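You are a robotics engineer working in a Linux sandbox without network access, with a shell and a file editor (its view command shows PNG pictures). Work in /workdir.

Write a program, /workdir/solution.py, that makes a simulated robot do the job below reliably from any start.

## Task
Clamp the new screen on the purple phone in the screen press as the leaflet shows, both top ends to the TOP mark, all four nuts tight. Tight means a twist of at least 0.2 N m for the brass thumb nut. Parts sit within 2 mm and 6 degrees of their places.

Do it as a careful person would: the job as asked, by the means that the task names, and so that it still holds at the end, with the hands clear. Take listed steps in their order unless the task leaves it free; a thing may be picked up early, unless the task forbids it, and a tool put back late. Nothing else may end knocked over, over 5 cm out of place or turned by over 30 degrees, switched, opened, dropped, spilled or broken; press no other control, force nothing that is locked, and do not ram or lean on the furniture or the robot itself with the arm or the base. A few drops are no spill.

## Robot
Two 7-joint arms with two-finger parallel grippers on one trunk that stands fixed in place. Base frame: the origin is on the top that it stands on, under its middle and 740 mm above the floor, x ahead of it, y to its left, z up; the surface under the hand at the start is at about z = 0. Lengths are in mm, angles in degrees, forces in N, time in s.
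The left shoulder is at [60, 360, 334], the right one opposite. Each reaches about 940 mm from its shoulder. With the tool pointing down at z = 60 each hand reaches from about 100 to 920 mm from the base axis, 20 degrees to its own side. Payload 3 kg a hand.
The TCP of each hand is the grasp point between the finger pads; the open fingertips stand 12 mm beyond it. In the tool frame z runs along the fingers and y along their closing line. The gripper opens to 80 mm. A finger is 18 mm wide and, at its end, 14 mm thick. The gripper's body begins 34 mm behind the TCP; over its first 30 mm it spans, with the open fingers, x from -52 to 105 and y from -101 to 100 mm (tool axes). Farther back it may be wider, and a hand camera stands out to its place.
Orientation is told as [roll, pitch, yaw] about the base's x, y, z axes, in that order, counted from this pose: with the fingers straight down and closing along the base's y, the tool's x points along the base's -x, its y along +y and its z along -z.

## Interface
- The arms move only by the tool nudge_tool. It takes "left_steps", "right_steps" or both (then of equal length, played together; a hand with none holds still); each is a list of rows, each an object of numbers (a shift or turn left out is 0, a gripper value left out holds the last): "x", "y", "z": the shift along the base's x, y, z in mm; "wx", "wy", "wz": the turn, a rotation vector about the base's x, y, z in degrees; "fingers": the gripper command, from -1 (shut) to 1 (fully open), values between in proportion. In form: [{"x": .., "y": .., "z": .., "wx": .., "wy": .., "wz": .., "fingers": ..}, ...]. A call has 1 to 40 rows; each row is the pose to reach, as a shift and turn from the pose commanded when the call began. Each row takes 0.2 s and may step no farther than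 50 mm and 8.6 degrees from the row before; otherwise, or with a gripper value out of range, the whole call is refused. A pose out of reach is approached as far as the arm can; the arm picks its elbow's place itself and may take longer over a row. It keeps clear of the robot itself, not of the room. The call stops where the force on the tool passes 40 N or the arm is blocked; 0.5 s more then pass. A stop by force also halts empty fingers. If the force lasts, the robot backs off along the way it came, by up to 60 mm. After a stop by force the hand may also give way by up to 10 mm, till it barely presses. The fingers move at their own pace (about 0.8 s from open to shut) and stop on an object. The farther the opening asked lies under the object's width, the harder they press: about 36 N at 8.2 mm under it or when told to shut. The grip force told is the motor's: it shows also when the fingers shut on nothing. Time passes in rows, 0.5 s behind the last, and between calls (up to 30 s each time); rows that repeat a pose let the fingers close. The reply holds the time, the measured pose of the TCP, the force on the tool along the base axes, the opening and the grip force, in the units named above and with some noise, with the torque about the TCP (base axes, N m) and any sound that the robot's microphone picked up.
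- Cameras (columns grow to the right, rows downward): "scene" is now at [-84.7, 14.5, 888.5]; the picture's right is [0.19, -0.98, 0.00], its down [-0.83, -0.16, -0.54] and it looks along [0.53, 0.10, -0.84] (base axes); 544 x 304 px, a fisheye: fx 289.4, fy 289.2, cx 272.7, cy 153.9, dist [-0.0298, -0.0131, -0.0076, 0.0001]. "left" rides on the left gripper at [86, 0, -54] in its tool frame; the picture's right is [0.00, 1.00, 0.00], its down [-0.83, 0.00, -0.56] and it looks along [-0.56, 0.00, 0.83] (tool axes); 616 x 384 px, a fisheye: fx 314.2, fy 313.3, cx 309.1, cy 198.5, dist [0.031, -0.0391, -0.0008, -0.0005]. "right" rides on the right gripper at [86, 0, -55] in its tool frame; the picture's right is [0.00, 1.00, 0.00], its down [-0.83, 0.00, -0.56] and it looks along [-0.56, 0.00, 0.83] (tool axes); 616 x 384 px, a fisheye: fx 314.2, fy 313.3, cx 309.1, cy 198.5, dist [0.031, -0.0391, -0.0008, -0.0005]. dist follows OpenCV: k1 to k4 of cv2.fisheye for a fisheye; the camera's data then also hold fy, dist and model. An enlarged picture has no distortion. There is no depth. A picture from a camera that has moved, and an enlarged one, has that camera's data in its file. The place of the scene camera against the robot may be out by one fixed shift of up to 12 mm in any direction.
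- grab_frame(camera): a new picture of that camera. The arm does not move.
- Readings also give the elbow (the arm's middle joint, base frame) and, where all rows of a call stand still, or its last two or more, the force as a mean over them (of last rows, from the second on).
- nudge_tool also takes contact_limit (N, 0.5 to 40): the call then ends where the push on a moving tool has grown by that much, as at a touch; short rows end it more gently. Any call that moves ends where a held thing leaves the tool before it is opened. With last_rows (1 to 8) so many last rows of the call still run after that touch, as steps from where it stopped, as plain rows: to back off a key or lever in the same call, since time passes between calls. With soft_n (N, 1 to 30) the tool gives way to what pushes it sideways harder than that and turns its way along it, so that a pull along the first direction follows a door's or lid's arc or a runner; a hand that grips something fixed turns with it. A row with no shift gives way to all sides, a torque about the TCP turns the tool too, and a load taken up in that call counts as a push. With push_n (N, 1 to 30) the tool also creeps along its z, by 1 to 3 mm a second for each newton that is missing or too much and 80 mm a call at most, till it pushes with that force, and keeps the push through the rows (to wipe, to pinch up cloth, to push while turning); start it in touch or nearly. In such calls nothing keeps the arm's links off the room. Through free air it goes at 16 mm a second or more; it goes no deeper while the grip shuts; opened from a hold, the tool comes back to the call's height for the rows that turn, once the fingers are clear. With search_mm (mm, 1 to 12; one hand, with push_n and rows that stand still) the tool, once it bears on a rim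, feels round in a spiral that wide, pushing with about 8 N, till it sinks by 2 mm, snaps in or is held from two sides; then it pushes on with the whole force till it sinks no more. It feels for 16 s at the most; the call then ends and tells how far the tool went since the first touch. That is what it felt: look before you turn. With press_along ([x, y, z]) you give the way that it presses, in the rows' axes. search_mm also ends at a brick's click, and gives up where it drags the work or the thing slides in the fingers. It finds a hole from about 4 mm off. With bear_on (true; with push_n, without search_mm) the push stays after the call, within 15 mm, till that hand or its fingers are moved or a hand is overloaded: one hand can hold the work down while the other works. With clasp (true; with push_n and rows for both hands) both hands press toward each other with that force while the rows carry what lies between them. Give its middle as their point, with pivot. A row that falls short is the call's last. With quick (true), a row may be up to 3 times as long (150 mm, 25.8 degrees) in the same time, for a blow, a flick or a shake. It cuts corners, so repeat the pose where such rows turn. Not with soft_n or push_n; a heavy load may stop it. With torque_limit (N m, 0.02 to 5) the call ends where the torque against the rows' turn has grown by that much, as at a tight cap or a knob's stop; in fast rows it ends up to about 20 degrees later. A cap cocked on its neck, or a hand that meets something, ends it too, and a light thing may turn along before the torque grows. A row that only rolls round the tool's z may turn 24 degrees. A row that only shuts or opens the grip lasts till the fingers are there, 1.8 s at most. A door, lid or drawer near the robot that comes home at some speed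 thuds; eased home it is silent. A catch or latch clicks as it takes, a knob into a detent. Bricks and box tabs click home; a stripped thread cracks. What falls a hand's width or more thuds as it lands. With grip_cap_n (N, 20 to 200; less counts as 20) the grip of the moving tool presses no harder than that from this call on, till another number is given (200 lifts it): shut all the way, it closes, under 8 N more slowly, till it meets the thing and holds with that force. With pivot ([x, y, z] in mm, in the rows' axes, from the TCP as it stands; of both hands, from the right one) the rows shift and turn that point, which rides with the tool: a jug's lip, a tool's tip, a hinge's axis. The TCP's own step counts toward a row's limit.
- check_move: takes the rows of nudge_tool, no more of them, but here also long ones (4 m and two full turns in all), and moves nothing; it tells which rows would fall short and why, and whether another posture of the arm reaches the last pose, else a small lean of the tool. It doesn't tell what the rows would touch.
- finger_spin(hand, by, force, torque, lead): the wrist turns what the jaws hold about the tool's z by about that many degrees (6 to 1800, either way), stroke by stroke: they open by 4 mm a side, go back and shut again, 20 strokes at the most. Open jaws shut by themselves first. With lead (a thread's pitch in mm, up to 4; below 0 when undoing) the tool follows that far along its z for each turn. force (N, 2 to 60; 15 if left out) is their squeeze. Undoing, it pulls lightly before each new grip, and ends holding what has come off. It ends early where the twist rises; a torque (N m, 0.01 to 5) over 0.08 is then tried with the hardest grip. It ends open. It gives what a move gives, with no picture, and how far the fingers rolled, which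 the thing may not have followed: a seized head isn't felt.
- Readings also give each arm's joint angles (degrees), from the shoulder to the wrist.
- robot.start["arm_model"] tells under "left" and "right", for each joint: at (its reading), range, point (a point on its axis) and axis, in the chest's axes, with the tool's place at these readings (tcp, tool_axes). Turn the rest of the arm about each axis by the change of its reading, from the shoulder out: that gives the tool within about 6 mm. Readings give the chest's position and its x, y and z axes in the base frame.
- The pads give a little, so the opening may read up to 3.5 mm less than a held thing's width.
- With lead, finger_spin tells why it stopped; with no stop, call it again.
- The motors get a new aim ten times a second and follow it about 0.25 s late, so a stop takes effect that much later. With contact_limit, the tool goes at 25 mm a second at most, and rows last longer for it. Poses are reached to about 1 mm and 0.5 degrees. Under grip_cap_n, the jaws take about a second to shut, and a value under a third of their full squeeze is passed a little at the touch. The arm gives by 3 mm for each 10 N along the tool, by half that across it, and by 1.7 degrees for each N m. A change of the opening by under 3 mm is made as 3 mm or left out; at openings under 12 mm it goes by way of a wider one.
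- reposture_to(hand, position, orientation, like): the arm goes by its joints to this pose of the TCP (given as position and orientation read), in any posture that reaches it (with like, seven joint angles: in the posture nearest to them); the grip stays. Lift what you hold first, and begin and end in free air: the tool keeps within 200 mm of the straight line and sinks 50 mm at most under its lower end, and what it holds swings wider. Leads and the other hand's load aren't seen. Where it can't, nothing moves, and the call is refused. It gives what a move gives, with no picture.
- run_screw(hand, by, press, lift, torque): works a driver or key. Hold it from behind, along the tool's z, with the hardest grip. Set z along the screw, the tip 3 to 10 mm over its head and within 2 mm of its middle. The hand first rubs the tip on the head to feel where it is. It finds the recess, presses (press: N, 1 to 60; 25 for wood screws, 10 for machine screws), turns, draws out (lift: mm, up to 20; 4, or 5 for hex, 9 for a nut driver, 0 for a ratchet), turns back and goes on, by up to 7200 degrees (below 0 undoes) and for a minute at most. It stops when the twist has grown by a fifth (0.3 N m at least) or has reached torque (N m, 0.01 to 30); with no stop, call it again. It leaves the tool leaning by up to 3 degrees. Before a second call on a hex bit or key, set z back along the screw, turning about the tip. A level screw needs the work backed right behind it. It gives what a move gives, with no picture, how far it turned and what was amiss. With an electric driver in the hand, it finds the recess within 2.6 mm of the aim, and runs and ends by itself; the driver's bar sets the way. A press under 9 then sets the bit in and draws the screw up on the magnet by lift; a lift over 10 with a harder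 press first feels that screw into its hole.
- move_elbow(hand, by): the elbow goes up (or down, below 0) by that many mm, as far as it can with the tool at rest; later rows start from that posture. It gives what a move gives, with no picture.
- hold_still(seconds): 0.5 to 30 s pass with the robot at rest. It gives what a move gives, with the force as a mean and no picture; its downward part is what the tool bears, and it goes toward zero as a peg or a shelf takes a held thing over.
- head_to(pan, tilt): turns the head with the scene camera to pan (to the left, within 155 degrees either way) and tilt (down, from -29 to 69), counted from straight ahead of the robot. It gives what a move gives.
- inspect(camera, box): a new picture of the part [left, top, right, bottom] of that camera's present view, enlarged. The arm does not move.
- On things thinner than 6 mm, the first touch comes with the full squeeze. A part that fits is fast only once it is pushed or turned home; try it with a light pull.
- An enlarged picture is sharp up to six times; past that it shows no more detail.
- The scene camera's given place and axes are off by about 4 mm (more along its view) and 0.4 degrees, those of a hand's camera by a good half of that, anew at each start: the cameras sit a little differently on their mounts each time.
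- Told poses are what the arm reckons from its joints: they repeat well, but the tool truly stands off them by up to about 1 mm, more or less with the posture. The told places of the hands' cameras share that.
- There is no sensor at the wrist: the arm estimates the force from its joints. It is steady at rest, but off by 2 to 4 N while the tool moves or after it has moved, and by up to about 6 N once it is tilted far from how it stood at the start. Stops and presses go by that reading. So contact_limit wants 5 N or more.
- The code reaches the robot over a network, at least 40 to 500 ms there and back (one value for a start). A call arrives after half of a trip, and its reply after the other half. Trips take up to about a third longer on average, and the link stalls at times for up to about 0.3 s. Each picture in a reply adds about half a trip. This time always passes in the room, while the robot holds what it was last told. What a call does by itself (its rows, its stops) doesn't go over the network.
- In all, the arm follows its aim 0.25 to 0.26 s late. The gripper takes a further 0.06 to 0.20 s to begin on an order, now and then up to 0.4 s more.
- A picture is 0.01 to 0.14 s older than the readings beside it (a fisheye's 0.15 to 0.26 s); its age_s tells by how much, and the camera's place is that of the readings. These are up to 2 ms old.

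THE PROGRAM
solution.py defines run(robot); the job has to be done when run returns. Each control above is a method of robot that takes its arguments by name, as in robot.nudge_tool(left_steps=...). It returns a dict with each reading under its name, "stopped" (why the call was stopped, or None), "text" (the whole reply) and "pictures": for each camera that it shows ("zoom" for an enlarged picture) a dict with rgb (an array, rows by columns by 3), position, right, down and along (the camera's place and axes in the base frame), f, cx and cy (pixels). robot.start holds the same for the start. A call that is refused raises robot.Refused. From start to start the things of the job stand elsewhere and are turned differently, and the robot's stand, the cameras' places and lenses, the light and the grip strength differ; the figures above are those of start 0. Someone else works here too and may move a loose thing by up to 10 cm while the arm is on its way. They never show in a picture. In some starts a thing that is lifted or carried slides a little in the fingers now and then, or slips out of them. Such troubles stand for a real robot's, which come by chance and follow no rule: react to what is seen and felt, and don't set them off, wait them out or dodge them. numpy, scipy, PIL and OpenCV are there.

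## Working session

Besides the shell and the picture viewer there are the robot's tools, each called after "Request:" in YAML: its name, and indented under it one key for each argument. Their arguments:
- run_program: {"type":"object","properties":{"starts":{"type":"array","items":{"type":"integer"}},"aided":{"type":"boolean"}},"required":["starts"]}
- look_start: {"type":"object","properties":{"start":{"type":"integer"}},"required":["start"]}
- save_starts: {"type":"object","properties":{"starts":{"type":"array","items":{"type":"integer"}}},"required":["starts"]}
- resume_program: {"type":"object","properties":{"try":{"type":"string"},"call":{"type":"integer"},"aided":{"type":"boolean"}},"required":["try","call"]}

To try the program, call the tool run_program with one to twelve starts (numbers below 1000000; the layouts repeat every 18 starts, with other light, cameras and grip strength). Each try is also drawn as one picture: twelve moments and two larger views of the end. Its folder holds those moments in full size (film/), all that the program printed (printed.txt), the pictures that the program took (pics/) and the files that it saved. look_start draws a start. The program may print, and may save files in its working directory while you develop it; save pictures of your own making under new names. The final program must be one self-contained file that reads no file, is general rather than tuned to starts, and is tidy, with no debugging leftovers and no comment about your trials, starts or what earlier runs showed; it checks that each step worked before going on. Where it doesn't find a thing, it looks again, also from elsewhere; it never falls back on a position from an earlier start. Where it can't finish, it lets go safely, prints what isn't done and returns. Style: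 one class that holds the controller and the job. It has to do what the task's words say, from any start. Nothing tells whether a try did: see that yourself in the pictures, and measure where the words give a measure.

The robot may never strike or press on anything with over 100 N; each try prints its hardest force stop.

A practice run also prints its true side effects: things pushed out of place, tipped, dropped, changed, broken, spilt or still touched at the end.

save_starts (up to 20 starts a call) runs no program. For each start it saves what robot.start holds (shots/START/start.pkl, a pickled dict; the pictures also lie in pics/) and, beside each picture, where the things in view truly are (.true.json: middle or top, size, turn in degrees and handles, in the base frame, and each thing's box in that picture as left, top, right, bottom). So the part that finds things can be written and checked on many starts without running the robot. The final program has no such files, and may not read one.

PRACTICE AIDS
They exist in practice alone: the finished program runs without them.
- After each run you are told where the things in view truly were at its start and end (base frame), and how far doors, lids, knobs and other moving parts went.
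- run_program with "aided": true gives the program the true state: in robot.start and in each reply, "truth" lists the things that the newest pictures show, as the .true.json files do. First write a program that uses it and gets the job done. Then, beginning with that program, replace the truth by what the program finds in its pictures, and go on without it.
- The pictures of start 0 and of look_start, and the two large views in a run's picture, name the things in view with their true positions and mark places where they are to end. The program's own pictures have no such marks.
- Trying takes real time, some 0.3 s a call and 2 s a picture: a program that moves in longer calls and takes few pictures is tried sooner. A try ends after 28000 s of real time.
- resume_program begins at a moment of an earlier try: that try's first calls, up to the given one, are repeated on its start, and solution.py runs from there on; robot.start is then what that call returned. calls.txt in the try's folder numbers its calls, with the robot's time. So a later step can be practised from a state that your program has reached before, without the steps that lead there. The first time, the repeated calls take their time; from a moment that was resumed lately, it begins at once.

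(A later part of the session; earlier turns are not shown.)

```bash
cd /workdir && cat vis.py
```

```text
from geo import *
# -------------------------------------------------------------------------------------------- vision


def make_camera(picture):
    """A picture with its lens and its pose (x right, y down, z along the view)."""
    pose = shift(*picture['position'])
    pose[:3, :3] = Rotation.from_matrix(np.array([picture[k] for k in ('right', 'down', 'along')]).T).as_matrix()
    return SimpleNamespace(pose=pose, focus=np.array([picture['f'], picture.get('fy', picture['f'])]),
                           centre=np.array([picture['cx'], picture['cy']]), fisheye=picture.get('dist'),
                           image=cv2.GaussianBlur(np.asarray(picture['rgb'], np.float32), (0, 0), 0.8))


def posed(camera, pose):
    return SimpleNamespace(**{**vars(camera), 'pose': pose})


def project(camera, points):
    local = (np.asarray(points, float) - camera.pose[:3, 3]) @ camera.pose[:3, :3]
    if camera.fisheye is None:
        scale = 1 / np.maximum(local[..., 2], 1e-3)
    else:
        radius = np.hypot(local[..., 0], local[..., 1])
        theta = np.arctan2(radius, local[..., 2])
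        scale = theta * np.polyval(np.r_[camera.fisheye[::-1], 1], np.minimum(theta, 1.3) ** 2) / np.maximum(radius, 1e-9)
    return local[..., :2] * scale[..., None] * camera.focus + camera.centre


def in_picture(camera, pixels, margin=2):
    return ((pixels >= margin) & (pixels <= np.array(camera.image.shape[1::-1]) - 1 - margin)).all(-1)


def in_view(camera, place, occluders):
    return in_picture(camera, project(camera, place), 40) and not hidden(place[None], place_of(camera.pose), occluders)[0]


def sample(camera, pixels):
    pixels = pixels.astype(np.float32)
    return cv2.remap(camera.image, pixels[..., 0], pixels[..., 1], cv2.INTER_LINEAR, borderMode=cv2.BORDER_REPLICATE)


def drop_to(eye, points, z):
    """Where the lines of sight through the points meet the height z."""
    return eye + (points - eye) * ((z - eye[2]) / (points[..., 2:] - eye[2]))


def top_view(camera, centre, half, step):
    """The picture laid onto the level plane through centre: rows along x, columns along y."""
    i, j = np.ceil(np.asarray(half) / step * np.ones(2)).astype(int)
    xs, ys = np.meshgrid(np.arange(-i, i + 1) * step, np.arange(-j, j + 1) * step, indexing='ij')
    points = np.stack([xs, ys, np.zeros_like(xs)], -1) + centre
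    pixels = project(camera, points)
    blur = 0.35 * step * camera.focus[0] / np.linalg.norm(camera.pose[:3, 3] - centre)
    if blur > 0.8:
        camera = SimpleNamespace(image=cv2.GaussianBlur(camera.image, (0, 0), blur))
    return sample(camera, pixels), points, in_picture(camera, pixels)


def colour_mask(colour, image):
    red, green, blue = np.moveaxis(image + 3, -1, 0)
    if colour == 'red':
        return (red > 1.6 * green) & (red > 1.55 * blue) & (blue > 0.6 * green)
    if colour == 'yellow':
        return ((blue < 0.46 * green) | (green > 225) & (blue < 0.8 * green)) & (red < 1.75 * green) & (red > 0.9 * green)
    if colour == 'purple':
        return (blue > 1.35 * green) & (red > 1.08 * green)
    if colour == 'green':
        return (green > 1.4 * red) & (green > 1.12 * blue)
    return np.max([red, green, blue], 0) < 1.42 * np.min([red, green, blue], 0)


COLOUR = {'phone': 'purple', 'screen': 'grey', 'pad': 'yellow', 'bar': 'red', 'sleeve': 'grey', 'washer': 'grey',
          'nut': 'yellow'}
SEEN, SURE = 0.5, 0.66  # the least score of a fit that counts, and of one that is acted on
NEAR, FAR = (10, 10, 3, 6, 6, 5), (10, 10, 2, 1, 1, 5)  # how freely a resting part is fitted, from a hand and from the head
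YAWS = np.arange(-5, 6, 2.5)


# An edge model has a row for each sample: its point, its tangent, and the normals of the wall and the cap that meet there.
def line(start, end, count, wall=(0, 0, 0), cap=UP):
    start, end = np.array(start, float), np.array(end, float)
    points = start + (np.arange(count)[:, None] + 0.5) / count * (end - start)
    return np.stack(np.broadcast_arrays(points, unit(end - start), np.array(wall, float), np.array(cap, float)), 1)


def circle(radius, z, count, cap=1, wall=1, x=0., y=0.):
    around = (np.arange(count) + 0.5) * 2 * np.pi / count
    out = np.stack([np.cos(around), np.sin(around), np.zeros(count)], 1)
    return np.stack(np.broadcast_arrays(out * radius + (x, y, z), np.cross(UP, out), out * wall, UP * cap), 1)


def rectangle(half_x, half_y, z, corner, counts, cap=1, middle=(0, 0)):
    x, y = half_x - corner, half_y - corner
    edges = np.concatenate([edge for s in (-1, 1) for edge in (
        line((-x, s * half_y, z), (x, s * half_y, z), counts[0], (0, s, 0), UP * cap),
        line((s * half_x, -y, z), (s * half_x, y, z), counts[1], (s, 0, 0), UP * cap))])
    edges[:, 0, :2] += middle
    return edges


def edge_model(kind):
    """The sharp edges of a thing, and its cylinders (x, y, radius, lower z, upper z)."""
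    if kind == 'leaflet':
        half, rise = LEAFLET_WIDTH / 2, 110 * np.array([np.cos(np.radians(LEAFLET_SLOPE)), 0, np.sin(np.radians(LEAFLET_SLOPE))])
        return np.concatenate([line((0, -half, 0), (0, half, 0), 30)]
                              + [line((0, y, 0), rise + (0, y, 0), 18) for y in (-half, half)]), []
    if kind == 'press':
        edges = [rectangle(59, 26, 0, 2, (20, 10)), rectangle(94.5, 67.4, PLATE_TOP, 8, (16, 12))]
        for x, y in STUDS:
            i, j = np.sign(x), np.sign(y)
            edges += [circle(2, STUD_TOP, 8, x=x, y=y),
                      line((71.3 * i, 36.5 * j, GUIDE_TOP), (71.3 * i, 21.5 * j, GUIDE_TOP), 5, cap=(-i, 0, 0)),
                      line((70.5 * i, 37.2 * j, GUIDE_TOP), (55.5 * i, 37.2 * j, GUIDE_TOP), 5, cap=(0, -j, 0)),
                      line((71.3 * i, 36.5 * j, PLATE_TOP), (71.3 * i, 21.5 * j, PLATE_TOP), 5, cap=(i, 0, 0)),
                      line((70.5 * i, 37.2 * j, PLATE_TOP), (55.5 * i, 37.2 * j, PLATE_TOP), 5, cap=(0, j, 0))]
        return np.concatenate(edges), [(x, y, 2.97, 12, 41) for x, y in STUDS]
    length, width, height, corner = SIZE[kind]
    top = height / 2
    if kind in ROUND:
        radius = corner * {'nut': 0.98, 'sleeve': 1.005, 'washer': 0.995}[kind]
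        bottom = top - NUT_HEAD if kind == 'nut' else -top
        edges = [circle(radius, top, 36), circle(radius, bottom, 36, -1),
                 circle(BORE[kind], top, 20, 1, 0), circle(BORE[kind], -top, 20, -1, 0)]
        return np.concatenate(edges), [] if kind == 'washer' else [(0, 0, radius, bottom, top)]
    rim = top - (kind == 'phone')  # the phone's edges are bevelled
    edges = [rectangle(length / 2, width / 2, rim * cap, corner + 1, (20, 8), cap) for cap in (1, -1)]
    edges += [rectangle(x, y, top, 1.5, (int(x / 3), int(y / 1.5)), middle=middle) for middle, x, y in MARKINGS.get(kind, ())]
    if kind == 'bar':
        edges += [circle(BORE[kind], top * cap, 12, cap, 0, x) for cap in (1, -1) for x in (-52, 52)]
    return np.concatenate(edges), []


EDGES = {kind: edge_model(kind) for kind in (*SIZE, 'press', 'leaflet')}


def visible_edges(kind, pose, eye, occluders=()):
    """Points and tangents, in the thing's frame, of the edges that the eye sees."""
    edges, cylinders = EDGES[kind]
    local_eye = apply(inverse(pose), eye)
    facing = np.einsum('nkj,nj->nk', edges[:, 2:], unit(local_eye - edges[:, 0]))
    seen = [edges[facing.max(1) > np.where(edges[:, 2].any(1), 0, 0.12)]]
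    for x, y, radius, low, high in cylinders:
        toward = (local_eye - (x, y, 0)) * (1, 1, 0)
        if np.linalg.norm(toward) > 0.2 * np.linalg.norm(local_eye):
            lean = radius / np.linalg.norm(toward)
            for side in (-1, 1):
                foot = (x, y, 0) + radius * (lean * unit(toward) + side * np.sqrt(1 - lean ** 2) * np.cross(UP, unit(toward)))
                seen.append(line(foot + UP * low, foot + UP * high, 16 if kind == 'sleeve' else 8))
    seen = np.concatenate(seen)
    seen = seen[~hidden(apply(pose, seen[:, 0]), eye, occluders)]
    return seen[:, 0], seen[:, 1]


def match_edges(camera, pose, points, tangents, reach):
    """For each edge sample the picture's edge across it: pixel, normal and strength (0 where there is none)."""
    pixels = project(camera, apply(pose, points))
    along = unit(project(camera, apply(pose, points + 0.1 * tangents)) - pixels)
    normals = along[:, ::-1] * (-1, 1)
    offsets = np.arange(-np.ceil(reach) - 1, np.ceil(reach) + 1.1, 0.5)
    across = pixels[:, None] + offsets[:, None] * normals[:, None]
    profile = np.mean([sample(camera, across + k * along[:, None]) for k in (-2, -1, 0, 1, 2)], 0)
    contrast = np.linalg.norm(profile[:, 4:] - profile[:, :-4], axis=2) / np.sqrt(profile[:, 2:-2].mean(2) + 10)
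    before, here, after = contrast[:, :-2], contrast[:, 1:-1], contrast[:, 2:]
    nearness = np.exp(-(offsets[3:-3] / reach) ** 2 * 1.5)
    merit = np.where((here >= before) & (here > after) & (here > 0.35), here / (here + 1.2) * nearness, 0)
    rows, best = np.arange(len(points)), merit.argmax(1)
    before, here, after = before[rows, best], here[rows, best], after[rows, best]
    offset = offsets[best + 3] + 0.25 * (before - after) / np.minimum(before - 2 * here + after, -1e-6)
    strength = np.where((merit[rows, best] > 0) & in_picture(camera, pixels, 4), np.minimum(here / 1.0, 1), 0)
    return pixels + normals * np.clip(offset, -reach, reach)[:, None], normals, strength


def fit(cameras, kind, pose, reach, spread, occluders=()):
    """Draws a pose onto the edges in the pictures; returns it and the share of its edges that are there.

    reach is how far off the edges may be, spread how far the pose may be: along and about x, y and z.
    """
    start, stiffness = pose, 1 / np.asarray(spread, float) ** 2
    scales = [camera.focus[0] / np.linalg.norm(place_of(camera.pose) - place_of(pose)) for camera in cameras]
    score = 0
    for share in (1, 0.7, 0.5, 0.3, 0.15, 0):
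        if share in (1, 0.5, 0.15):
            models = [visible_edges(kind, pose, place_of(camera.pose), occluders) for camera in cameras]
        found = [(camera, points, max(2.5, share * reach * scale), *match_edges(camera, pose, points, tangents, max(2.5, share * reach * scale)))
                 for camera, scale, (points, tangents) in zip(cameras, scales, models) if len(points)]
        if not found:
            return start, 0

        def errors(trial):
            return np.concatenate([((project(c, apply(trial, p)) - q) * n).sum(1) for c, p, _, q, n, _ in found])

        strength = np.concatenate([f[5] for f in found])
        tolerance = np.concatenate([np.full(len(f[1]), f[2] / 3) for f in found])
        for _ in range(3):
            error = errors(pose)
            slope = np.stack([errors(moved(pose, d[:3], d[3:])) - error for d in np.eye(6) * 0.01], 1) / 0.01
            weight = strength / (1 + (error / tolerance) ** 2) / (2 * tolerance) ** 2
            drift = np.r_[place_of(pose) - place_of(start), rotation_between(start, pose)]
            step = -np.linalg.solve(slope.T @ (slope * weight[:, None]) + np.diag(stiffness),
                                    slope.T @ (weight * error) + stiffness * drift)
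            pose = moved(pose, step[:3], step[3:])
        framed = np.concatenate([in_picture(f[0], f[3], 4) for f in found])
        slack = np.concatenate([np.full(len(f[1]), max(1.0, 0.3 * scale)) for f, scale in zip(found, scales)])
        score = (strength * np.exp(-0.5 * (errors(pose) / slack) ** 2)).sum() / max(framed.sum(), 0.6 * len(framed), 25)
    return pose, float(score)


def slide_templates(camera, kind, poses, radius, step, occluders=()):
    """Slides each pose level through the picture, by up to radius; returns (merit, best place), the best first."""
    eye = place_of(camera.pose)
    centre = np.mean([place_of(pose) for pose in poses], 0)
    templates = []
    for pose in poses:
        points, tangents = visible_edges(kind, pose, eye, occluders)
        flat = drop_to(eye, apply(pose, points), centre[2])
        along = drop_to(eye, apply(pose, points + 0.1 * tangents), centre[2]) - flat
        bins = np.round(np.arctan2(along[:, 0], -along[:, 1]) / np.pi * 8).astype(int) % 8
        templates.append((np.round((flat - centre)[:, :2] / step).astype(int), bins))
    slide = int(np.ceil(radius / step))
    half = min(max(np.abs(cells).max(initial=0) for cells, _ in templates), 300) + slide + 1
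    image, _, valid = top_view(camera, centre, half * step, step)
    middle = image.shape[0] // 2
    image = np.sqrt(image + 10)
    by_x, by_y = cv2.Sobel(image, -1, 0, 1), cv2.Sobel(image, -1, 1, 0)
    total = np.sqrt((by_x ** 2 + by_y ** 2).sum(2)) + 1e-6
    response = []
    for direction in np.arange(8) * np.pi / 8:
        part = np.linalg.norm(by_x * np.cos(direction) + by_y * np.sin(direction), axis=2)
        edge = (part / total) ** 8 * total ** 2 / (total ** 2 + 2.5 ** 2) * valid
        response.append(cv2.GaussianBlur(cv2.dilate(edge.astype(np.float32), np.ones((3, 3))), (0, 0), 0.7))
    results = []
    for pose, (cells, bins) in zip(poses, templates):
        merit = np.zeros((2 * slide + 1,) * 2, np.float32)
        for (i, j), k in zip(cells + middle, bins):
            if slide <= min(i, j) and max(i, j) + slide < image.shape[0]:
                merit += response[k][i - slide:i + slide + 1, j - slide:j + slide + 1]
        best = np.array(np.unravel_index(merit.argmax(), merit.shape)) - slide
        results.append((merit.max() / max(len(cells), 25), shift(*best * step * (eye[2] - pose[2, 3]) / (eye[2] - centre[2])) @ pose))
    return sorted(results, key=lambda result: -result[0])


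def colour_share(camera, kind, pose, occluders=()):
    """How much of a part's upper side has the part's colour."""
    half, eye = np.array(SIZE[kind][:3]) / 2, place_of(camera.pose)
    around = np.linspace(0, 2 * np.pi, 24, endpoint=False)
    ring = np.stack([np.cos(around), np.sin(around), np.zeros(24)], 1)
    if kind in ROUND:
        points = 0.75 * half * ring + UP * half * np.sign(apply(inverse(pose), eye)[2]) * (0.3 if kind == 'nut' else 0.6)
    elif kind == 'phone':
        points = np.stack([np.repeat([-56, -53, 53, 56], 6), np.tile(np.linspace(-20, 20, 6), 4), np.full(24, 3)], 1)
    else:
        points = half * (ring * (0.7, 0.5, 0) + UP * 0.5 * np.sign(pose[2, 2]))
    points = apply(pose, points)
    pixels = project(camera, points)
    seen = in_picture(camera, pixels) & ~hidden(points, eye, occluders)
    share = colour_mask(COLOUR[kind], sample(camera, pixels[None])[0])[seen].sum() / max(seen.sum(), 1)
    return min(1, 2 * share) if kind == 'phone' else share


def stands_out(camera, kind, pose):
    """The share of a part's outline at which it is lighter than what lies round it."""
    pixels = project(camera, apply(pose, EDGES[kind][0][:, 0]))
    hull = cv2.convexHull(pixels.astype(np.float32))[:, 0]
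    along = np.r_[0, np.cumsum(np.linalg.norm(np.roll(hull, -1, 0) - hull, axis=1))]
    outline = np.stack([np.interp(np.linspace(0, along[-1], 32), along, np.r_[c, c[0]]) for c in hull.T], 1)
    middle = outline.mean(0)
    within, without = sample(camera, middle + (outline - middle) * np.array([0.7, 1.35])[:, None, None])
    return np.mean((within[:, 2] > 1.1 * without[:, 2]) | (within[:, 0] > 1.15 * without[:, 0]))


def locate(camera, kind, poses, radius, spread, occluders=(), tries=4):
    """The best fit of a thing near one of the given poses, and its score from 0 to 1."""
    pixel = np.linalg.norm(place_of(camera.pose) - place_of(poses[0])) / camera.focus[0]
    step = max(0.6 if kind in ROUND else 1.0, 0.8 * pixel) * (2 if kind == 'leaflet' else 1)
    best = poses[0], 0
    for _, pose in slide_templates(camera, kind, poses, radius, step, occluders)[:tries]:
        pose, score = fit([camera], kind, pose, 2.5 * step, spread, occluders)
        if kind in COLOUR:
            score *= min(1, 0.3 + colour_share(camera, kind, pose, occluders))
        if kind == 'sleeve' and abs(pose[2, 2]) < 0.7:  # on its side it has few marks to be known by
            score *= min(1, 1.3 * stands_out(camera, kind, pose)) * min(1, score / 0.85) ** 2
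        if score > best[1]:
            best = pose, score
        if score > 0.92:
            break
    return best


def resting_poses(kind, eye, place, floors, yaws=()):
    """The ways in which a part may rest on the floors, on the line of sight through place."""
    if kind in ROUND:
        leans = {'sleeve': [(90, 10, 180)], 'washer': [(15, 60, 360)],
                 'nut': [(20, 45, 360), (40, 30, 360), (90, 20, 360), (180, 360, 360)]}[kind]
        turns = [np.eye(4)] + [turn(z=yaw) @ turn(y=lean) for lean, step, end in leans for yaw in range(0, end, step)]
    else:
        other_way = {'bar': [turn(x=90)], 'pad': []}.get(kind, [turn(z=180)])
        turns = [turn(z=yaw) @ way for way in (np.eye(4), *other_way) for yaw in yaws]
    return [shift(*drop_to(eye, place, floor - height_span(kind, pose)[0])) @ pose for floor in floors for pose in turns]


def leaning_poses(kind, eye, place, floor, yaws):
    """The ways in which a long part may lean on something, on the line of sight through place."""
    leans = [(0, y) for y in (-26, -16, -8, 8, 16, 26)] + [(x, 0) for x in (-35, -18, 18, 35)]
    turns = [turn(z=yaw + way) @ turn(x, y) for yaw in yaws for x, y in leans for way in ((0, 180) if kind in MARKINGS else (0,))]
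    return [shift(*drop_to(eye, place, floor + 4 - height_span(kind, pose)[0])) @ pose for pose in turns]


def find_part(camera, kind, place, radius, yaws, floors, occluders):
    """The best fit of a resting part near a place, and its score."""
    eye = place_of(camera.pose)
    near = eye[2] < 500
    best = locate(camera, kind, resting_poses(kind, eye, place, floors, yaws), radius, NEAR if near else FAR, occluders)
    if near and kind not in ROUND and best[1] < 0.82:
        wider = np.arange(min(yaws) - 5, max(yaws) + 6, 5)
        pose, _ = locate(camera, kind, leaning_poses(kind, eye, place, floors[0], wider), radius + 5, NEAR, occluders, 8)
        best = max(best, locate(camera, kind, [pose], 3, NEAR, occluders), key=lambda result: result[1])
    pose, score = best
    shown = len(visible_edges(kind, pose, eye, occluders)[0]) / len(visible_edges(kind, pose, eye)[0])
    return pose, score * min(1, 0.25 + shown)


def patch_mask(kind, image, valid):
    """The cells of a top view that have the look of a kind of thing."""
    light, mask = image.mean(2), colour_mask(COLOUR.get(kind, 'grey'), image)
    usual = np.median(light[valid])
    if kind == 'sleeve':
        mask &= light > 1.25 * np.maximum(cv2.medianBlur(light.astype(np.uint8), 51), 0.8 * usual)
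    elif kind in ('washer', 'screen', 'press'):
        mask = (light < 0.62 * usual) & (image.max(2) - image.min(2) < 0.25 * usual)
        mask = cv2.morphologyEx(mask.astype(np.uint8), cv2.MORPH_OPEN, np.ones((4, 4) if kind == 'washer' else (11, 11)))
    return cv2.morphologyEx((mask & valid).astype(np.uint8), cv2.MORPH_CLOSE, np.ones((3, 3)))


def blank_out(mask, corner, eye, solid):
    """Clears the cells of a top view (1 mm each, the first at corner) that a solid covers."""
    pose, half, _ = solid
    outline = apply(pose, (half + 2) * list(itertools.product((-1, 1), repeat=3)))
    if outline[:, 2].max() < eye[2] - 10:
        cells = np.round(drop_to(eye, outline, corner[2]) - corner)[:, 1::-1].astype(np.int32)
        cv2.fillConvexPoly(mask, cv2.convexHull(cells), 0)


def detect(camera, kind, centre, half, floors=None, occluders=()):
    """Every thing of a kind in a patch of the table, as (pose, score); floors tells what it may rest on at a place."""
    eye, found = place_of(camera.pose), []
    area = 6200 if kind == 'press' else SIZE[kind][0] * SIZE[kind][1]
    image, points, valid = top_view(camera, np.array([centre[0], centre[1], 14]), half, 1)
    if not valid.any():
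        return found
    mask = patch_mask(kind, image, valid)
    for solid in occluders:
        blank_out(mask, points[0, 0], eye, solid)
    for _ in range(15):
        _, labels, stats, _ = cv2.connectedComponentsWithStats(mask)
        sizes = stats[1:, cv2.CC_STAT_AREA] * (stats[1:, cv2.CC_STAT_AREA] < 4 * area)
        if sizes.max(initial=0) < 0.15 * area:
            break
        patch = labels == sizes.argmax() + 1
        middle, sides, yaw = cv2.minAreaRect(points[patch][:, :2].astype(np.float32))
        place = np.array([*middle, 14])
        yaws = yaw + 90 * (sides[1] > sides[0]) + YAWS
        if kind == 'press':
            pose, score = locate(camera, kind, [shift(*place) @ turn(z=yaw) for yaw in yaws], 10, (20, 20, 20, .5, .5, 5))
        else:
            radius = 10 + abs(max(sides) - SIZE[kind][0]) / 2
            pose, score = find_part(camera, kind, place, radius, yaws, floors(place), occluders)
        if score > SEEN and in_picture(camera, project(camera, place_of(pose)), 15):
            found.append((pose, score))
            for solid in press_solids(pose) if kind == 'press' else [part_solid(kind, pose)]:
                blank_out(mask, points[0, 0], eye, solid)
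        if mask[patch].mean() > 0.9:
            mask[patch] = 0
    return found


def on_floor(camera, kind, pose, floors, slack):
    """A pose laid flat on the nearest floor, if it lies that close to it."""
    heights = np.array(floors) + SIZE[kind][2] / 2
    z = heights[np.abs(heights - pose[2, 3]).argmin()]
    if abs(z - pose[2, 3]) > slack or angle(pose[:3, 2], UP) > slack + 0.5:
        return pose
    return moved(levelled(pose), drop_to(place_of(camera.pose), place_of(pose), z) - place_of(pose))


def at_rest(camera, kind, pose, floors, sharp):
    """A fitted pose put in order: upper side up where both are alike, and flat on its floor where it may well be."""
    if pose[2, 2] < 0 and (kind != 'nut' or not sharp):
        pose = pose @ turn(x=180)
    if kind in ROUND:
        tilt = angle(pose[:3, 2], UP)
        pose = shift(*pose[:3, 3]) @ turn(z=heading(pose[:3, 2])) @ turn(y=tilt * (tilt > 4))
    pose = on_floor(camera, kind, pose, floors, 2.5 if sharp else 25)
    if kind in MARKINGS and green_share(camera, pose @ turn(z=180)) > green_share(camera, pose):
        pose = pose @ turn(z=180)
    return pose


def patch_colours(camera, pose, xs, ys, z):
    """The colours of a level rectangle in the frame of pose, as far as it is in the picture."""
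    pixels = project(camera, apply(pose, list(itertools.product(np.arange(*xs, 0.5), np.arange(*ys, 0.5), [z]))))
    return sample(camera, pixels[None])[0][in_picture(camera, pixels)]


def green_share(camera, pose):
    """The phone has its green board, and the screen its green label, at the top end."""
    colours = patch_colours(camera, pose, (25, 58), (-22, 22), 1)
    return colour_mask('green', colours).sum() / max(len(colours), 1)


def lettering(camera, press):
    """How much dark print the press's plate has where the TOP mark belongs."""
    light = patch_colours(camera, press, (74, 92), (-6, 6), PLATE_TOP).mean(1)
    return 1 - np.percentile(light, 5) / np.median(light) if len(light) else 0


def hand_eye(cameras, presses, occluders):
    """The error of a hand camera's mount, and the press's pose, from its fits in pictures from several sides."""
    start = levelled(presses[0])
    start[:3, 3] = *np.mean([press[:2, 3] for press in presses], 0), BED_TOP
    # The unknowns: the mount's error, the press's shift and turn, and the arm's own small error at each picture.
    spread = np.r_[3, 3, 3, .25, .25, .25, 20, 20, 5, np.tile([.15, .15, .15, .03, .03, .03], len(cameras))]

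    def unpack(x):
        error = shift(*x[:3]) @ turn(*x[3:6])
        views = [posed(camera, moved(camera.pose @ error, e[:3], e[3:])) for camera, e in zip(cameras, x[9:].reshape(-1, 6))]
        return error, moved(start, (*x[6:8], 0), UP * x[8]), views

    def residuals(x):
        _, press, views = unpack(x)
        misses = np.concatenate([((project(view, apply(press, points)) - pixels) * normals).sum(1) * strength
                                 for view, (points, pixels, normals, strength) in zip(views, matches)]) / tolerance
        return np.r_[np.sign(misses) * np.sqrt(np.log1p(misses ** 2)), x / spread]

    x, views = np.zeros(len(spread)), cameras
    for tolerance in (10, 2, 0.7, 0.5):
        matches = []
        for view, press in zip(views, presses):
            points, tangents = visible_edges('press', press, place_of(view.pose), occluders)
            matches.append((points, *match_edges(view, press, points, tangents, max(2.5, min(2 * tolerance, 4)))))
        x = least_squares(residuals, x, max_nfev=25).x
        error, press, views = unpack(x)
        presses = [press] * len(views)
    return error, press
```

```bash
cd /workdir && sed -n 1,480p job.py
```

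```text
from vis import *
# ------------------------------------------------------------------------------------ hands and arms

HANDS = {'left': 1, 'right': -1}
DOWN = turn(y=180)
TIP = 12.3  # the fingertips stand this far beyond the TCP


def tool_pose(place, yaw=0., pitch=0., roll=0.):
    return shift(*place) @ turn(z=yaw) @ turn(y=pitch) @ turn(x=roll) @ DOWN


def raised(pose, by):
    return moved(pose, UP * by)


def backed(pose, by):
    return pose @ shift(z=-by)


def grip_width(kind, grasp):
    return SIZE[kind][2 if abs(grasp[2, 1]) > 0.7 else 1]


def yaw_and_lean(pose):
    lean = unit(np.cross(-UP, pose[:3, 2])) * angle(-UP, pose[:3, 2])
    return heading(-(turn(*-lean) @ pose)[:3, 0]), lean


def grid(xs, ys, zs, radius):
    return np.array(list(itertools.product(xs, ys, zs, [radius])), float)


@functools.cache
def hand_balls(opening):
    """The hand as small balls (x, y, z, radius) in the tool frame."""
    balls = [grid(np.linspace(-9, 9, 5), side * (opening / 2 + np.linspace(0, np.interp(z, (-22, -6), (26, 14)), 4)), [z], 2 * (z < -6))
             for side in (-1, 1) for z in (TIP, 7, 2, -3, -9, -15, -22, -29)]
    balls += [grid(np.linspace(-20, 20, 5), np.linspace(-96, 96, 21), [-39], 5),
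              grid((-22, 22), np.linspace(-92, 92, 11), (-60, -90), 10),
              grid((-47, -36), (-11, 0, 11), (-45, -60, -75), 5)]
    balls += [grid([x], (-14, 0, 14), [z], 6) for x, z in ((92, -53), (98, -60), (104, -68), (92, -75), (80, -60), (60, -75))]
    balls += [grid([x * np.cos(a)], [x * np.sin(a)], [z], 25) for a in np.arange(12) * np.pi / 6
              for x, z in ((65, -125), (30, -170), (45, -215), (30, -260))]
    return np.concatenate(balls)


def part_balls(kind, pose):
    length, width, height, _ = SIZE[kind]
    radius = min(height / 2, 5)
    balls = grid(*[np.linspace(radius - s / 2, s / 2 - radius, int(s / 8) + 2) for s in (length, width, height)], radius)
    return np.c_[apply(pose, balls[:, :3]), balls[:, 3]]


def finger_solids(pose, opening):
    return [box((-9, 9), side * (opening / 2 + np.array([0.5, out])), zs, 0, pose)
            for side in (-1, 1) for out, zs in ((14, (-6, TIP)), (24, (-34, -6)))]


def clearance(poses, balls, solids):
    """The least gap between the balls, at any of the poses, and the solids."""
    points = np.concatenate([apply(pose, balls[:, :3]) for pose in poses])
    radii, gap = np.tile(balls[:, 3], len(poses)), 15.
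    for solid in solids:
        reach = np.abs(solid[0][:3, :3]) @ solid[1] + 40
        near = (np.abs(points - place_of(solid[0])) < reach).all(1)
        if near.any():
            gap = min(gap, (distance(solid, points[near]) - radii[near]).min())
    return gap


def crowding(gap):
    """What a narrow gap adds to the cost of a plan."""
    return np.interp(gap, (0, 1.4, 3, 8), (4, 1, 0.3, 0)) if gap > 0.4 else np.inf


def overhang(kind, grasp, pose):
    """How far the fingertips reach below a part that they hold in a pose."""
    return height_span(kind, pose)[0] - min(apply(pose @ grasp, (x, 0, TIP))[2] for x in (-9, 9))


# ------------------------------------------------------------------------------------------- the job

# The steps of the leaflet: each part, and the seat of its middle in the press's frame.
STEPS = ([('phone', shift(z=4)), ('screen', shift(z=9)), ('pad', shift(z=15))]
         + [('sleeve', shift(x, y, PLATE_TOP + 11)) for x, y in STUDS]
         + [('bar', shift(x, 0, PLATE_TOP + 27) @ turn(z=90)) for x in (38, -38)]
         + [('washer', shift(x, y, PLATE_TOP + 33.5)) for x, y in STUDS]
         + [('nut', shift(x, y, PLATE_TOP + 42.5)) for x, y in STUDS])
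# How high over a part's underside the fingertips may end, the best first.
TIP_HEIGHT = {'phone': (1.5,), 'screen': (-0.8, 0.5), 'pad': (2, 5), 'sleeve': (11, 15), 'bar': (2, 5),
              'washer': (-1, 0.8), 'nut': (3, 7, 10.5)}
# The pitches of the tool, and its places along the part, with which a part can be put in its seat.
DIRECT_GRASPS = {'phone': ((0, 12, -12), (0, 12, -12, 21, -21)), 'screen': ((0,), (0, 12, -12, 21, -21)),
                 'pad': ((0, 15, -15, 30), (0, 20, -20)), 'sleeve': ((0, 15, -15, 30), (0,)), 'nut': ((0,), (0,)),
                 'bar': ((0, 15, -15, 30, -30), (0, 20, -20, 38, -38)), 'washer': ((0, 12, -12, 18, -18, 25, -25), (0,))}
PARKED = {'left': tool_pose((370, 365, 630)), 'right': tool_pose((370, -360, 660))}
NUT_GRIP = 8.5  # the height of the TCP over the middle of a nut that it turns
JAW_GAP = 3.5  # between each open finger and the part
STANDS, STAND_TOP = {'phone': (55, 25), 'screen': (55, 25), 'washer': (4.5, 12.5)}, 10  # what these parts are laid out on
TABLE = (290, 0), (350, 560)  # the middle and the half sizes of the area that is searched
SPOTS = [np.array([x, y, 10]) for y in (-420, -250, -80, 80, 250, 420) for x in (200, 410)]  # where the hands search
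TRAVEL_FLOOR = 34  # no loose part stands higher
TRIES = 12


class ScreenClamping:
    """Steers the two arms and does the job. A step that fails raises RuntimeError and is tried again."""

    def __init__(self, robot):
        self.robot, self.reading = robot, dict(robot.start)
        self.lens = {name: make_camera(picture) for name, picture in robot.start['pictures'].items()}
        self.aim = {hand: self.tool(hand) for hand in HANDS}  # the commanded poses, from which rows are counted
        self.mount = {hand: inverse(self.tool(hand)) @ self.lens[hand].pose for hand in HANDS}
        self.shoulder = {hand: np.add(robot.start['chest position'], robot.start['arm_model'][hand]['point'][1])
                         for hand in HANDS}
        self.mount_error = {hand: np.eye(4) for hand in HANDS}
        self.scene_error = np.eye(4)
        self.press = self.mat = self.leaflet = None  # the mat's frame is that of the press as first seen
        self.press_seen_by = {}
        self.parts, self.stands = [], []
        self.barred = {hand: [] for hand in HANDS}  # poses that the arm has turned out not to reach
        self.hand = None  # the hand at work; the other one is parked
        self.held = self.grasp = None  # the part in it, and the tool's pose in that part's frame
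        self.press_lost = False
        self.upset = False  # whether a part may have come to lie in its seat unseen

    # -------------------------------------------------------------------------------------- controls

    def call(self, control, **arguments):
        reply = getattr(self.robot, control)(**arguments)
        self.reading.update(reply)
        return reply

    def tool(self, hand=None):
        hand = hand or self.hand
        roll, pitch, yaw = self.reading[hand + '_orientation']
        return tool_pose(self.reading[hand + '_position'], yaw, pitch, roll)

    def opening(self):
        return self.reading[self.hand + '_grip_width']

    def rows(self, poses, **extra):
        start, rotation, rows = self.aim[self.hand], np.zeros(3), []
        for pose in poses:
            short = rotation_between(start, pose)
            rotation = min((short, short - 360 * unit(short)), key=lambda way: np.linalg.norm(way - rotation))
            step = map(float, (*place_of(pose) - place_of(start), *rotation))
            rows.append(dict(zip(('x', 'y', 'z', 'wx', 'wy', 'wz'), step), **extra))
        return {self.hand + '_steps': rows}

    def follow(self, poses, opening=None, **options):
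        """Moves the tool through the poses; returns why it was stopped, if it was."""
        fingers = {} if opening is None else {'fingers': min(opening / 40 - 1, 1.)}
        stopped = self.call('nudge_tool', **self.rows(poses, **fingers), **options)['stopped']
        way = [self.aim[self.hand], *poses]
        self.aim[self.hand] = self.tool() if stopped else poses[-1]
        if stopped and "row's line" in stopped:
            line_of_rows = [moved(a, share * (b - a)[:3, 3]) for a, b in zip(way, poses) for share in np.linspace(0, 1, 20)]
            self.aim[self.hand] = min(line_of_rows, key=lambda pose: np.linalg.norm((pose - self.tool())[:3, 3]))
        return stopped

    def set_fingers(self, opening, **options):
        self.follow([self.aim[self.hand]], opening, **options)

    def zoom(self, name, place, radius):
        """An enlarged picture round a place."""
        lens = self.lens[name] if name == 'scene' else posed(self.lens[name], self.tool(name) @ self.mount[name])
        size = np.array(lens.image.shape[1::-1])
        half = min(radius * lens.focus[0] / np.linalg.norm(place - place_of(lens.pose)), size[1] / 2)
        middle = np.clip(project(lens, place), half, size - half)
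        camera = make_camera(self.call('inspect', camera=name, box=[int(v) for v in (*middle - half, *middle + half)])['pictures']['zoom'])
        return posed(camera, self.scene_error @ camera.pose if name == 'scene' else camera.pose @ self.mount_error[name])

    # ---------------------------------------------------------------------------- the room, as known

    def floor_at(self, place):
        return MAT_TOP if distance(mat_solid(self.mat), np.r_[place[:2], 1.5]) < 0 else 0

    def things(self, without=None):
        """The solids that stand on the table, apart from the robot."""
        solids = [] if self.leaflet is None else [leaflet_solid(self.leaflet)]
        if self.press is not None:
            solids += press_solids(self.press)
        return solids + [part_solid(part.kind, part.pose) for part in self.parts if part is not without and part is not self.held]

    def obstacles(self, without=None):
        solids = self.things(without) + self.stands + ROBOT_FEET + ROBOT_UPRIGHTS + [box((-300, 900), (-900, 900), (-200, 0))]
        return solids if self.mat is None else solids + [mat_solid(self.mat), *peg_solids(self.mat)]

    def seated_solids(self):
        return [part_solid(part.kind, part.pose) for part in self.parts if part.seated]

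    def floors(self, kind, near, place):
        """The heights on which a part at a place may rest; from afar a stand cannot be told from the mat."""
        heights = {STAND_TOP} if kind in STANDS else set()
        if near or not heights:
            heights.add(self.floor_at(place))
        for solid in press_solids(self.press)[:1] + self.seated_solids():
            if distance(solid, np.r_[place[:2], solid[0][2, 3]]) < 20:
                heights.add(round(solid[0][2, 3] + solid[1][2]))
        return sorted(heights)

    # --------------------------------------------------------------------------------------- motion

    def arm_bearing(self, hand, pose):
        """The direction in which the arm points, and the yaw of the tool counted on from the middle of the wrist's range."""
        bearing = heading(apply(pose, (0, 0, -207)) - self.shoulder[hand])
        middle = bearing - 45 * HANDS[hand]
        return bearing, middle, wrap(yaw_and_lean(pose)[0] - middle)

    def strain(self, hand, pose):
        """How near its limits the arm is in a pose: 0 at ease, 1 and over beyond them."""
        bearing, _, twist = self.arm_bearing(hand, pose)
        outward = np.cross(np.cross(pose[:3, 2], turn(z=bearing)[:3, 0]), pose[:3, 2])
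        wrist = apply(pose, (0, 0, -207)) - 88 * unit(outward) - self.shoulder[hand]
        span = np.clip(np.linalg.norm(wrist), 70, 719)
        beside = np.linalg.norm((apply(pose, (0, 0, -250)) - self.shoulder[hand] * (1, -1, 1))[:2])  # from the other shoulder
        strains = [(abs(twist) - 100) / 55, (span - 640) / 76, (300 - span) / (60 if hand == 'left' else 110), (235 - beside) / 60]
        if hand == 'left':  # its elbow swings out toward the wall where the upper arm leans back
            lean = angle(wrist, UP) - np.degrees(np.arccos(np.clip((span ** 2 - 47600) / (653 * span), -1, 1))) - 14.6
            strains.append(316 * np.sin(np.radians(lean)) * np.sin(np.radians(bearing)) / 45)
        return max(0, *strains)

    def between(self, start, goal, step=40, twist=8):
        """The poses on the straight way, turning as the wrist's range allows."""
        ends = [np.r_[place_of(pose), sum(self.arm_bearing(self.hand, pose)[1:]), yaw_and_lean(pose)[1]] for pose in (start, goal)]
        way = ends[1] - ends[0]
        count = int(max(np.linalg.norm(way[:3]) / step, np.hypot(way[3], np.linalg.norm(way[4:]) * 1.1) / twist)) + 1
        return [shift(*p[:3]) @ turn(*p[4:]) @ turn(z=p[3]) @ DOWN for p in np.linspace(*ends, count + 1)[1:]]

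    def in_reach(self, poses):
        """Asks the robot whether the arm can follow the poses."""
        picked = [poses[i] for i in np.unique(np.linspace(0, len(poses) - 1, 40).round().astype(int))]
        return self.hand + ' hand would fall short' not in self.robot.check_move(**self.rows(picked))

    def routes(self, goal):
        """Ways to the goal that keep clear of everything known, the simplest first."""
        start, solids = self.aim[self.hand], self.obstacles() + [box((-300, 900), (-900, 900), (0, TRAVEL_FLOOR))]
        balls = np.concatenate([hand_balls(round(self.opening())),
                                part_balls(self.held.kind, inverse(self.grasp)) if self.held else hand_balls(80)])
        hub = np.array([390, -40 * HANDS[self.hand], 160])
        stops = [start, raised(start, max(130 - start[2, 3], 1)), moved(start, hub - place_of(start)),
                 moved(goal, hub - place_of(goal)), raised(goal, max(130 - goal[2, 3], 1)), goal]
        margin = min(8, *[clearance([pose], balls, solids) - 1 for pose in (start, goal)])
        limit = max(1, self.strain(self.hand, start) + 0.05)

        @functools.cache
        def leg(i, j):
            poses = self.between(stops[i], stops[j], 15, 6)
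            return max(self.strain(self.hand, pose) for pose in poses) < limit and clearance(poses, balls, solids) >= margin

        for count in range(5):
            for vias in itertools.combinations(range(1, 5), count):
                legs = list(zip((0, *vias), (*vias, 5)))
                if all(leg(*ends) for ends in legs):
                    yield [pose for i, j in legs for pose in self.between(stops[i], stops[j])]

    def raise_elbow(self):
        self.call('move_elbow', hand=self.hand, by=250)

    def tuck_elbow(self):
        """Keeps the elbow from swinging far out or in; returns how many rows may be played before the next look at it."""
        elbow = self.reading[self.hand + '_elbow'] - self.shoulder[self.hand]
        outward = HANDS[self.hand] * elbow @ turn(z=self.arm_bearing(self.hand, self.tool())[0])[:3, 1]
        if abs(outward) > 150 or self.hand == 'left' and outward > 40 and elbow[1] > -30:
            self.raise_elbow()
        return int(np.clip((425 - self.reading['left_elbow'][1]) / 18, 4, 20)) if self.hand == 'left' else 20

    def play(self, poses, opening=None):
        left = list(poses)
        while left:
            count = self.tuck_elbow() if len(poses) > 4 else 20
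            stopped = self.follow(left[:count] + left[-1:] * 2 * (count >= len(left)), opening)
            del left[:count]
            if stopped:
                raise RuntimeError('a move was ' + stopped)
        lag = place_of(self.tool()) - place_of(poses[-1])
        if np.linalg.norm(lag) > 6:
            raise RuntimeError('the arm fell short')
        if len(poses) > 3:  # after a longer free move the tool stands close to its aim, so the record of that is set right
            self.aim[self.hand] = moved(poses[-1], 0.4 * lag, 0.4 * rotation_between(poses[-1], self.tool()))

    def try_travel(self, goal, opening=None, then=()):
        """Goes to the goal and on through further poses, if there is a way; returns whether there was."""
        for poses in itertools.islice(self.routes(goal), 4):
            if self.in_reach([*poses, *then]):
                self.play([*poses, *then], opening)
                return True
        return False

    def travel(self, goal, opening=None, then=()):
        if not self.try_travel(goal, opening, then):
            raise RuntimeError('there is no free way for the %s hand' % self.hand)

    def glide(self, goal, step=20):
        self.play(self.between(self.aim[self.hand], goal, step))

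    def feel_down(self, goal, step=2., force=8):
        """Goes slowly to the goal, unless something is touched; returns the height that is left."""
        poses = self.between(self.aim[self.hand], goal, step)
        for first in range(0, len(poses), 40):
            if self.follow(poses[first:first + 40], contact_limit=force):
                break
        return self.tool()[2, 3] - goal[2, 3]

    def gate(self):
        """The pose through which the hand leaves and enters its parking place."""
        return tool_pose((460, self.shoulder[self.hand][1], 270))

    def park(self):
        if self.hand:
            self.travel(self.gate())
            self.glide(PARKED[self.hand], 45)
            self.raise_elbow()
            self.hand = None

    def use(self, hand):
        if hand != self.hand:
            self.park()
            self.hand = hand
            self.glide(self.gate(), 45)

    # --------------------------------------------------------------------------------------- seeing

    def overview(self, pan):
        """Pictures of the whole table from the head."""
        self.park()
        self.call('head_to', pan=pan, tilt=66)
        self.lens['scene'] = make_camera(self.call('grab_frame', camera='scene')['pictures']['scene'])
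        return [self.zoom('scene', np.array([290, y, 0]), 275) for y in (0, 260, -260)]

    def get_bearings(self):
        """Finds the press, the leaflet and the parts."""
        for self.hand in sorted(HANDS, key=lambda hand: -abs(self.tool(hand)[1, 3])):
            self.park()
        for pan in (0, 15, -15):
            cameras = self.overview(pan)
            found = [hit for camera in cameras for hit in detect(camera, 'press', *TABLE)]
            leaflet, score = locate(self.lens['scene'], 'leaflet', [shift(500) @ turn(z=yaw) for yaw in range(-12, 13, 3)],
                                    220, (20, 20, 1, .5, .5, 5))
            if found and score > SEEN:
                break
        else:
            raise RuntimeError('the press or the leaflet is not to be seen')
        seen = levelled(max(found, key=lambda hit: hit[1])[0])
        self.leaflet, self.press = leaflet, seen
        self.calibrate('right')
        self.press = self.mat = self.press_seen_by['right']
        self.scene_error = self.press @ inverse(seen @ turn(z=180 * (self.press[:3, 0] @ seen[:3, 0] < 0)))
        cameras = [posed(camera, self.scene_error @ camera.pose) for camera in cameras]
        leaflet = moved(self.scene_error @ leaflet, -UP * self.scene_error[2, 3])
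        self.leaflet = fit(cameras, 'leaflet', leaflet, 8, (20, 20, .5, .3, .3, 5))[0]
        for camera in cameras:
            self.take_stock(camera, *TABLE)
        return True

    def calibrate(self, hand):
        """Looks at the press from three sides, to measure it and how the hand's camera really sits."""
        self.use(hand)
        cameras, presses = [], []
        above = tool_pose(place_of(self.press) + (0, 0, 125))
        middle = self.arm_bearing(hand, above)[1]
        for twists in ((-85, -60, -40), (0, 15, -15), (85, 60, 40)):
            if not any(self.try_travel(moved(above, rotation=UP * (middle + twist)), 80) for twist in twists):
                continue
            camera = self.zoom(hand, place_of(self.press), 115)
            guesses = [shift(*self.press[:2, 3], BED_TOP + z) @ turn(z=heading(self.press[:3, 0]) + yaw)
                       for z in (-5, 0, 5) for yaw in (-2, 0, 2)]
            press, score = locate(camera, 'press', guesses, 25, (10, 10, 10, 2, 2, 3), self.seated_solids())
            if score > SEEN:
                cameras.append(camera)
                presses.append(press)
        if len(cameras) < 2:
            raise RuntimeError('the %s hand does not see the press' % hand)
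        error, press = hand_eye(cameras, presses, self.seated_solids())
        if not self.press_seen_by:
            press = press @ max((np.eye(4), turn(z=180)), key=lambda way: sum(map(lettering, cameras, presses @ way)))
        self.mount_error[hand], self.press_seen_by[hand] = error, press

    def use_calibrated(self, hand):
        if hand not in self.press_seen_by:
            self.calibrate(hand)
        self.use(hand)

    def occluders(self, near):
        fingers = finger_solids(self.tool(), self.opening()) if near else []
        return [leaflet_solid(self.leaflet), *ROBOT_FEET, *press_solids(self.press)[1:], *self.seated_solids(), *fingers]

    def take_stock(self, camera, centre, half):
        """Brings the list of loose parts up to date from a picture; returns those that it shows."""
        near = place_of(camera.pose)[2] < 500
        occluders = self.occluders(near)
        for kind in ('phone', 'screen', 'pad', 'bar', 'nut', 'sleeve', 'washer'):
            if not self.wanted(kind):
                continue
            floors = functools.partial(self.floors, kind, near)
            bed = [box((-59, 59), (-26, 26), (-1, 0), 0, self.press)] * (kind in ('screen', 'washer'))
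            hits = detect(camera, kind, centre, half, floors, occluders + bed)
            for part in self.loose(kind) if near else ():
                place = place_of(part.pose)
                if in_view(camera, place, occluders):
                    part.score *= 0.7
                    if all(np.linalg.norm(place - place_of(pose)) > 4 or score < SURE for pose, score in hits):
                        hits.append(locate(camera, kind, [part.pose], 10, NEAR, occluders))
                        hits.append(find_part(camera, kind, place, 10, heading(part.pose[:3, 0]) + YAWS, floors(place), occluders))
            for pose, score in sorted(hits, key=lambda hit: hit[1]):
                if score > (SURE if near else SEEN):
                    self.note(kind, pose, score, camera)
            occluders += [part_solid(kind, part.pose) for part in self.loose(kind) if kind not in ROUND or part.camera is camera]
        return [part for part in self.parts if part.camera is camera]

    def note(self, kind, pose, score, camera):
        """Enters a sighting in the list of parts, which keeps the surest of each kind."""
        near = place_of(camera.pose)[2] < 500
        pose = at_rest(camera, kind, pose, self.floors(kind, near, place_of(pose)), near)
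        twins = [part for part in self.parts if part.kind == kind and np.linalg.norm((part.pose - pose)[:2, 3]) < 13]
        if any(twin.seated or twin.score > score and not near for twin in twins):
            return
        for twin in twins:
            self.forget(twin)
        self.parts.append(SimpleNamespace(kind=kind, pose=pose, score=score + 0.1 * near, seated=False, camera=camera))
        for part in sorted(self.loose(kind), key=lambda part: -part.score)[self.wanted(kind):]:
            self.forget(part)
        if near and kind in STANDS and abs(height_span(kind, pose)[0] - STAND_TOP) < 0.1:
            (x, y), foot = STANDS[kind], moved(self.mat, (*(pose - self.mat)[:2, 3], -BED_TOP))
            self.stands = [stand for stand in self.stands if np.linalg.norm((stand[0] - pose)[:2, 3]) > 15]
            self.stands.append(box((-x, x), (-y, y), (0, STAND_TOP), 0, foot))

    def wanted(self, kind):
        return sum(step[0] == kind for step in STEPS) - sum(part.kind == kind and part.seated for part in self.parts)

    def loose(self, kind):
        return [part for part in self.parts if part.kind == kind and not part.seated and part is not self.held]

    def forget(self, part):
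        self.parts = [other for other in self.parts if other is not part]

    def viewpoints(self, hand, place, height, like=None):
        """Poses from which a hand's camera looks at a place, the easiest first."""
        found = []
        for yaw, (pitch, roll) in itertools.product(range(0, 360, 15), ((0, 0), (20, 0), (-20, 0), (0, 20), (0, -20), (40, 0))):
            pose = tool_pose(place, yaw, pitch, roll) @ shift(z=-height)
            strain = self.strain(hand, pose)
            if strain < 1:
                away = 0 if like is None else np.linalg.norm(rotation_between(like, pose)) / 90
                found.append((strain ** 2 + away + np.hypot(pitch, roll) / 30, pose))
        balls, solids = hand_balls(80), self.obstacles()
        return (pose for _, pose in sorted(found, key=lambda item: item[0]) if clearance([pose], balls, solids) > 8)

    def look_at(self, place, height, radius, like=None):
        """A picture of a place by the hand at work."""
        for pose in itertools.islice(self.viewpoints(self.hand, place, height, like), 0, 24, 3):
            if self.try_travel(pose, 80):
                return self.zoom(self.hand, place, radius)
        raise RuntimeError('the %s hand finds no place to look from' % self.hand)

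    def examine(self, part, like):
        """Looks closely at a loose part and its neighbours; returns the part as it lies now."""
        place, (height, radius) = place_of(part.pose), (95, 60) if part.kind in ROUND else (120, 90)
        shown = self.take_stock(self.look_at(place, height, radius, like), place, 1.3 * radius)
        for other in sorted(shown, key=lambda other: np.linalg.norm(place_of(other.pose) - place)):
            if other.kind == part.kind and np.linalg.norm(place_of(other.pose) - place) < 25:
                return other
        self.forget(part)
        self.look_around(place)
        raise RuntimeError('the %s is not where it was' % part.kind)

    def look_around(self, place):
        self.take_stock(self.look_at(place, 190, 150, self.tool()), place, 190)

    def easier_hand(self, place):
        return min(HANDS, key=lambda hand: min(self.strain(hand, tool_pose(place + 100 * UP, yaw)) for yaw in range(0, 360, 45))
                   + 0.3 * (hand != self.hand))

    def search(self, kind):
        """Looks for a kind of part from the head, and then from the hands, spot by spot."""
        for part in self.parts:
            part.score *= 0.8
        for pan in (0, -25, 25):
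```

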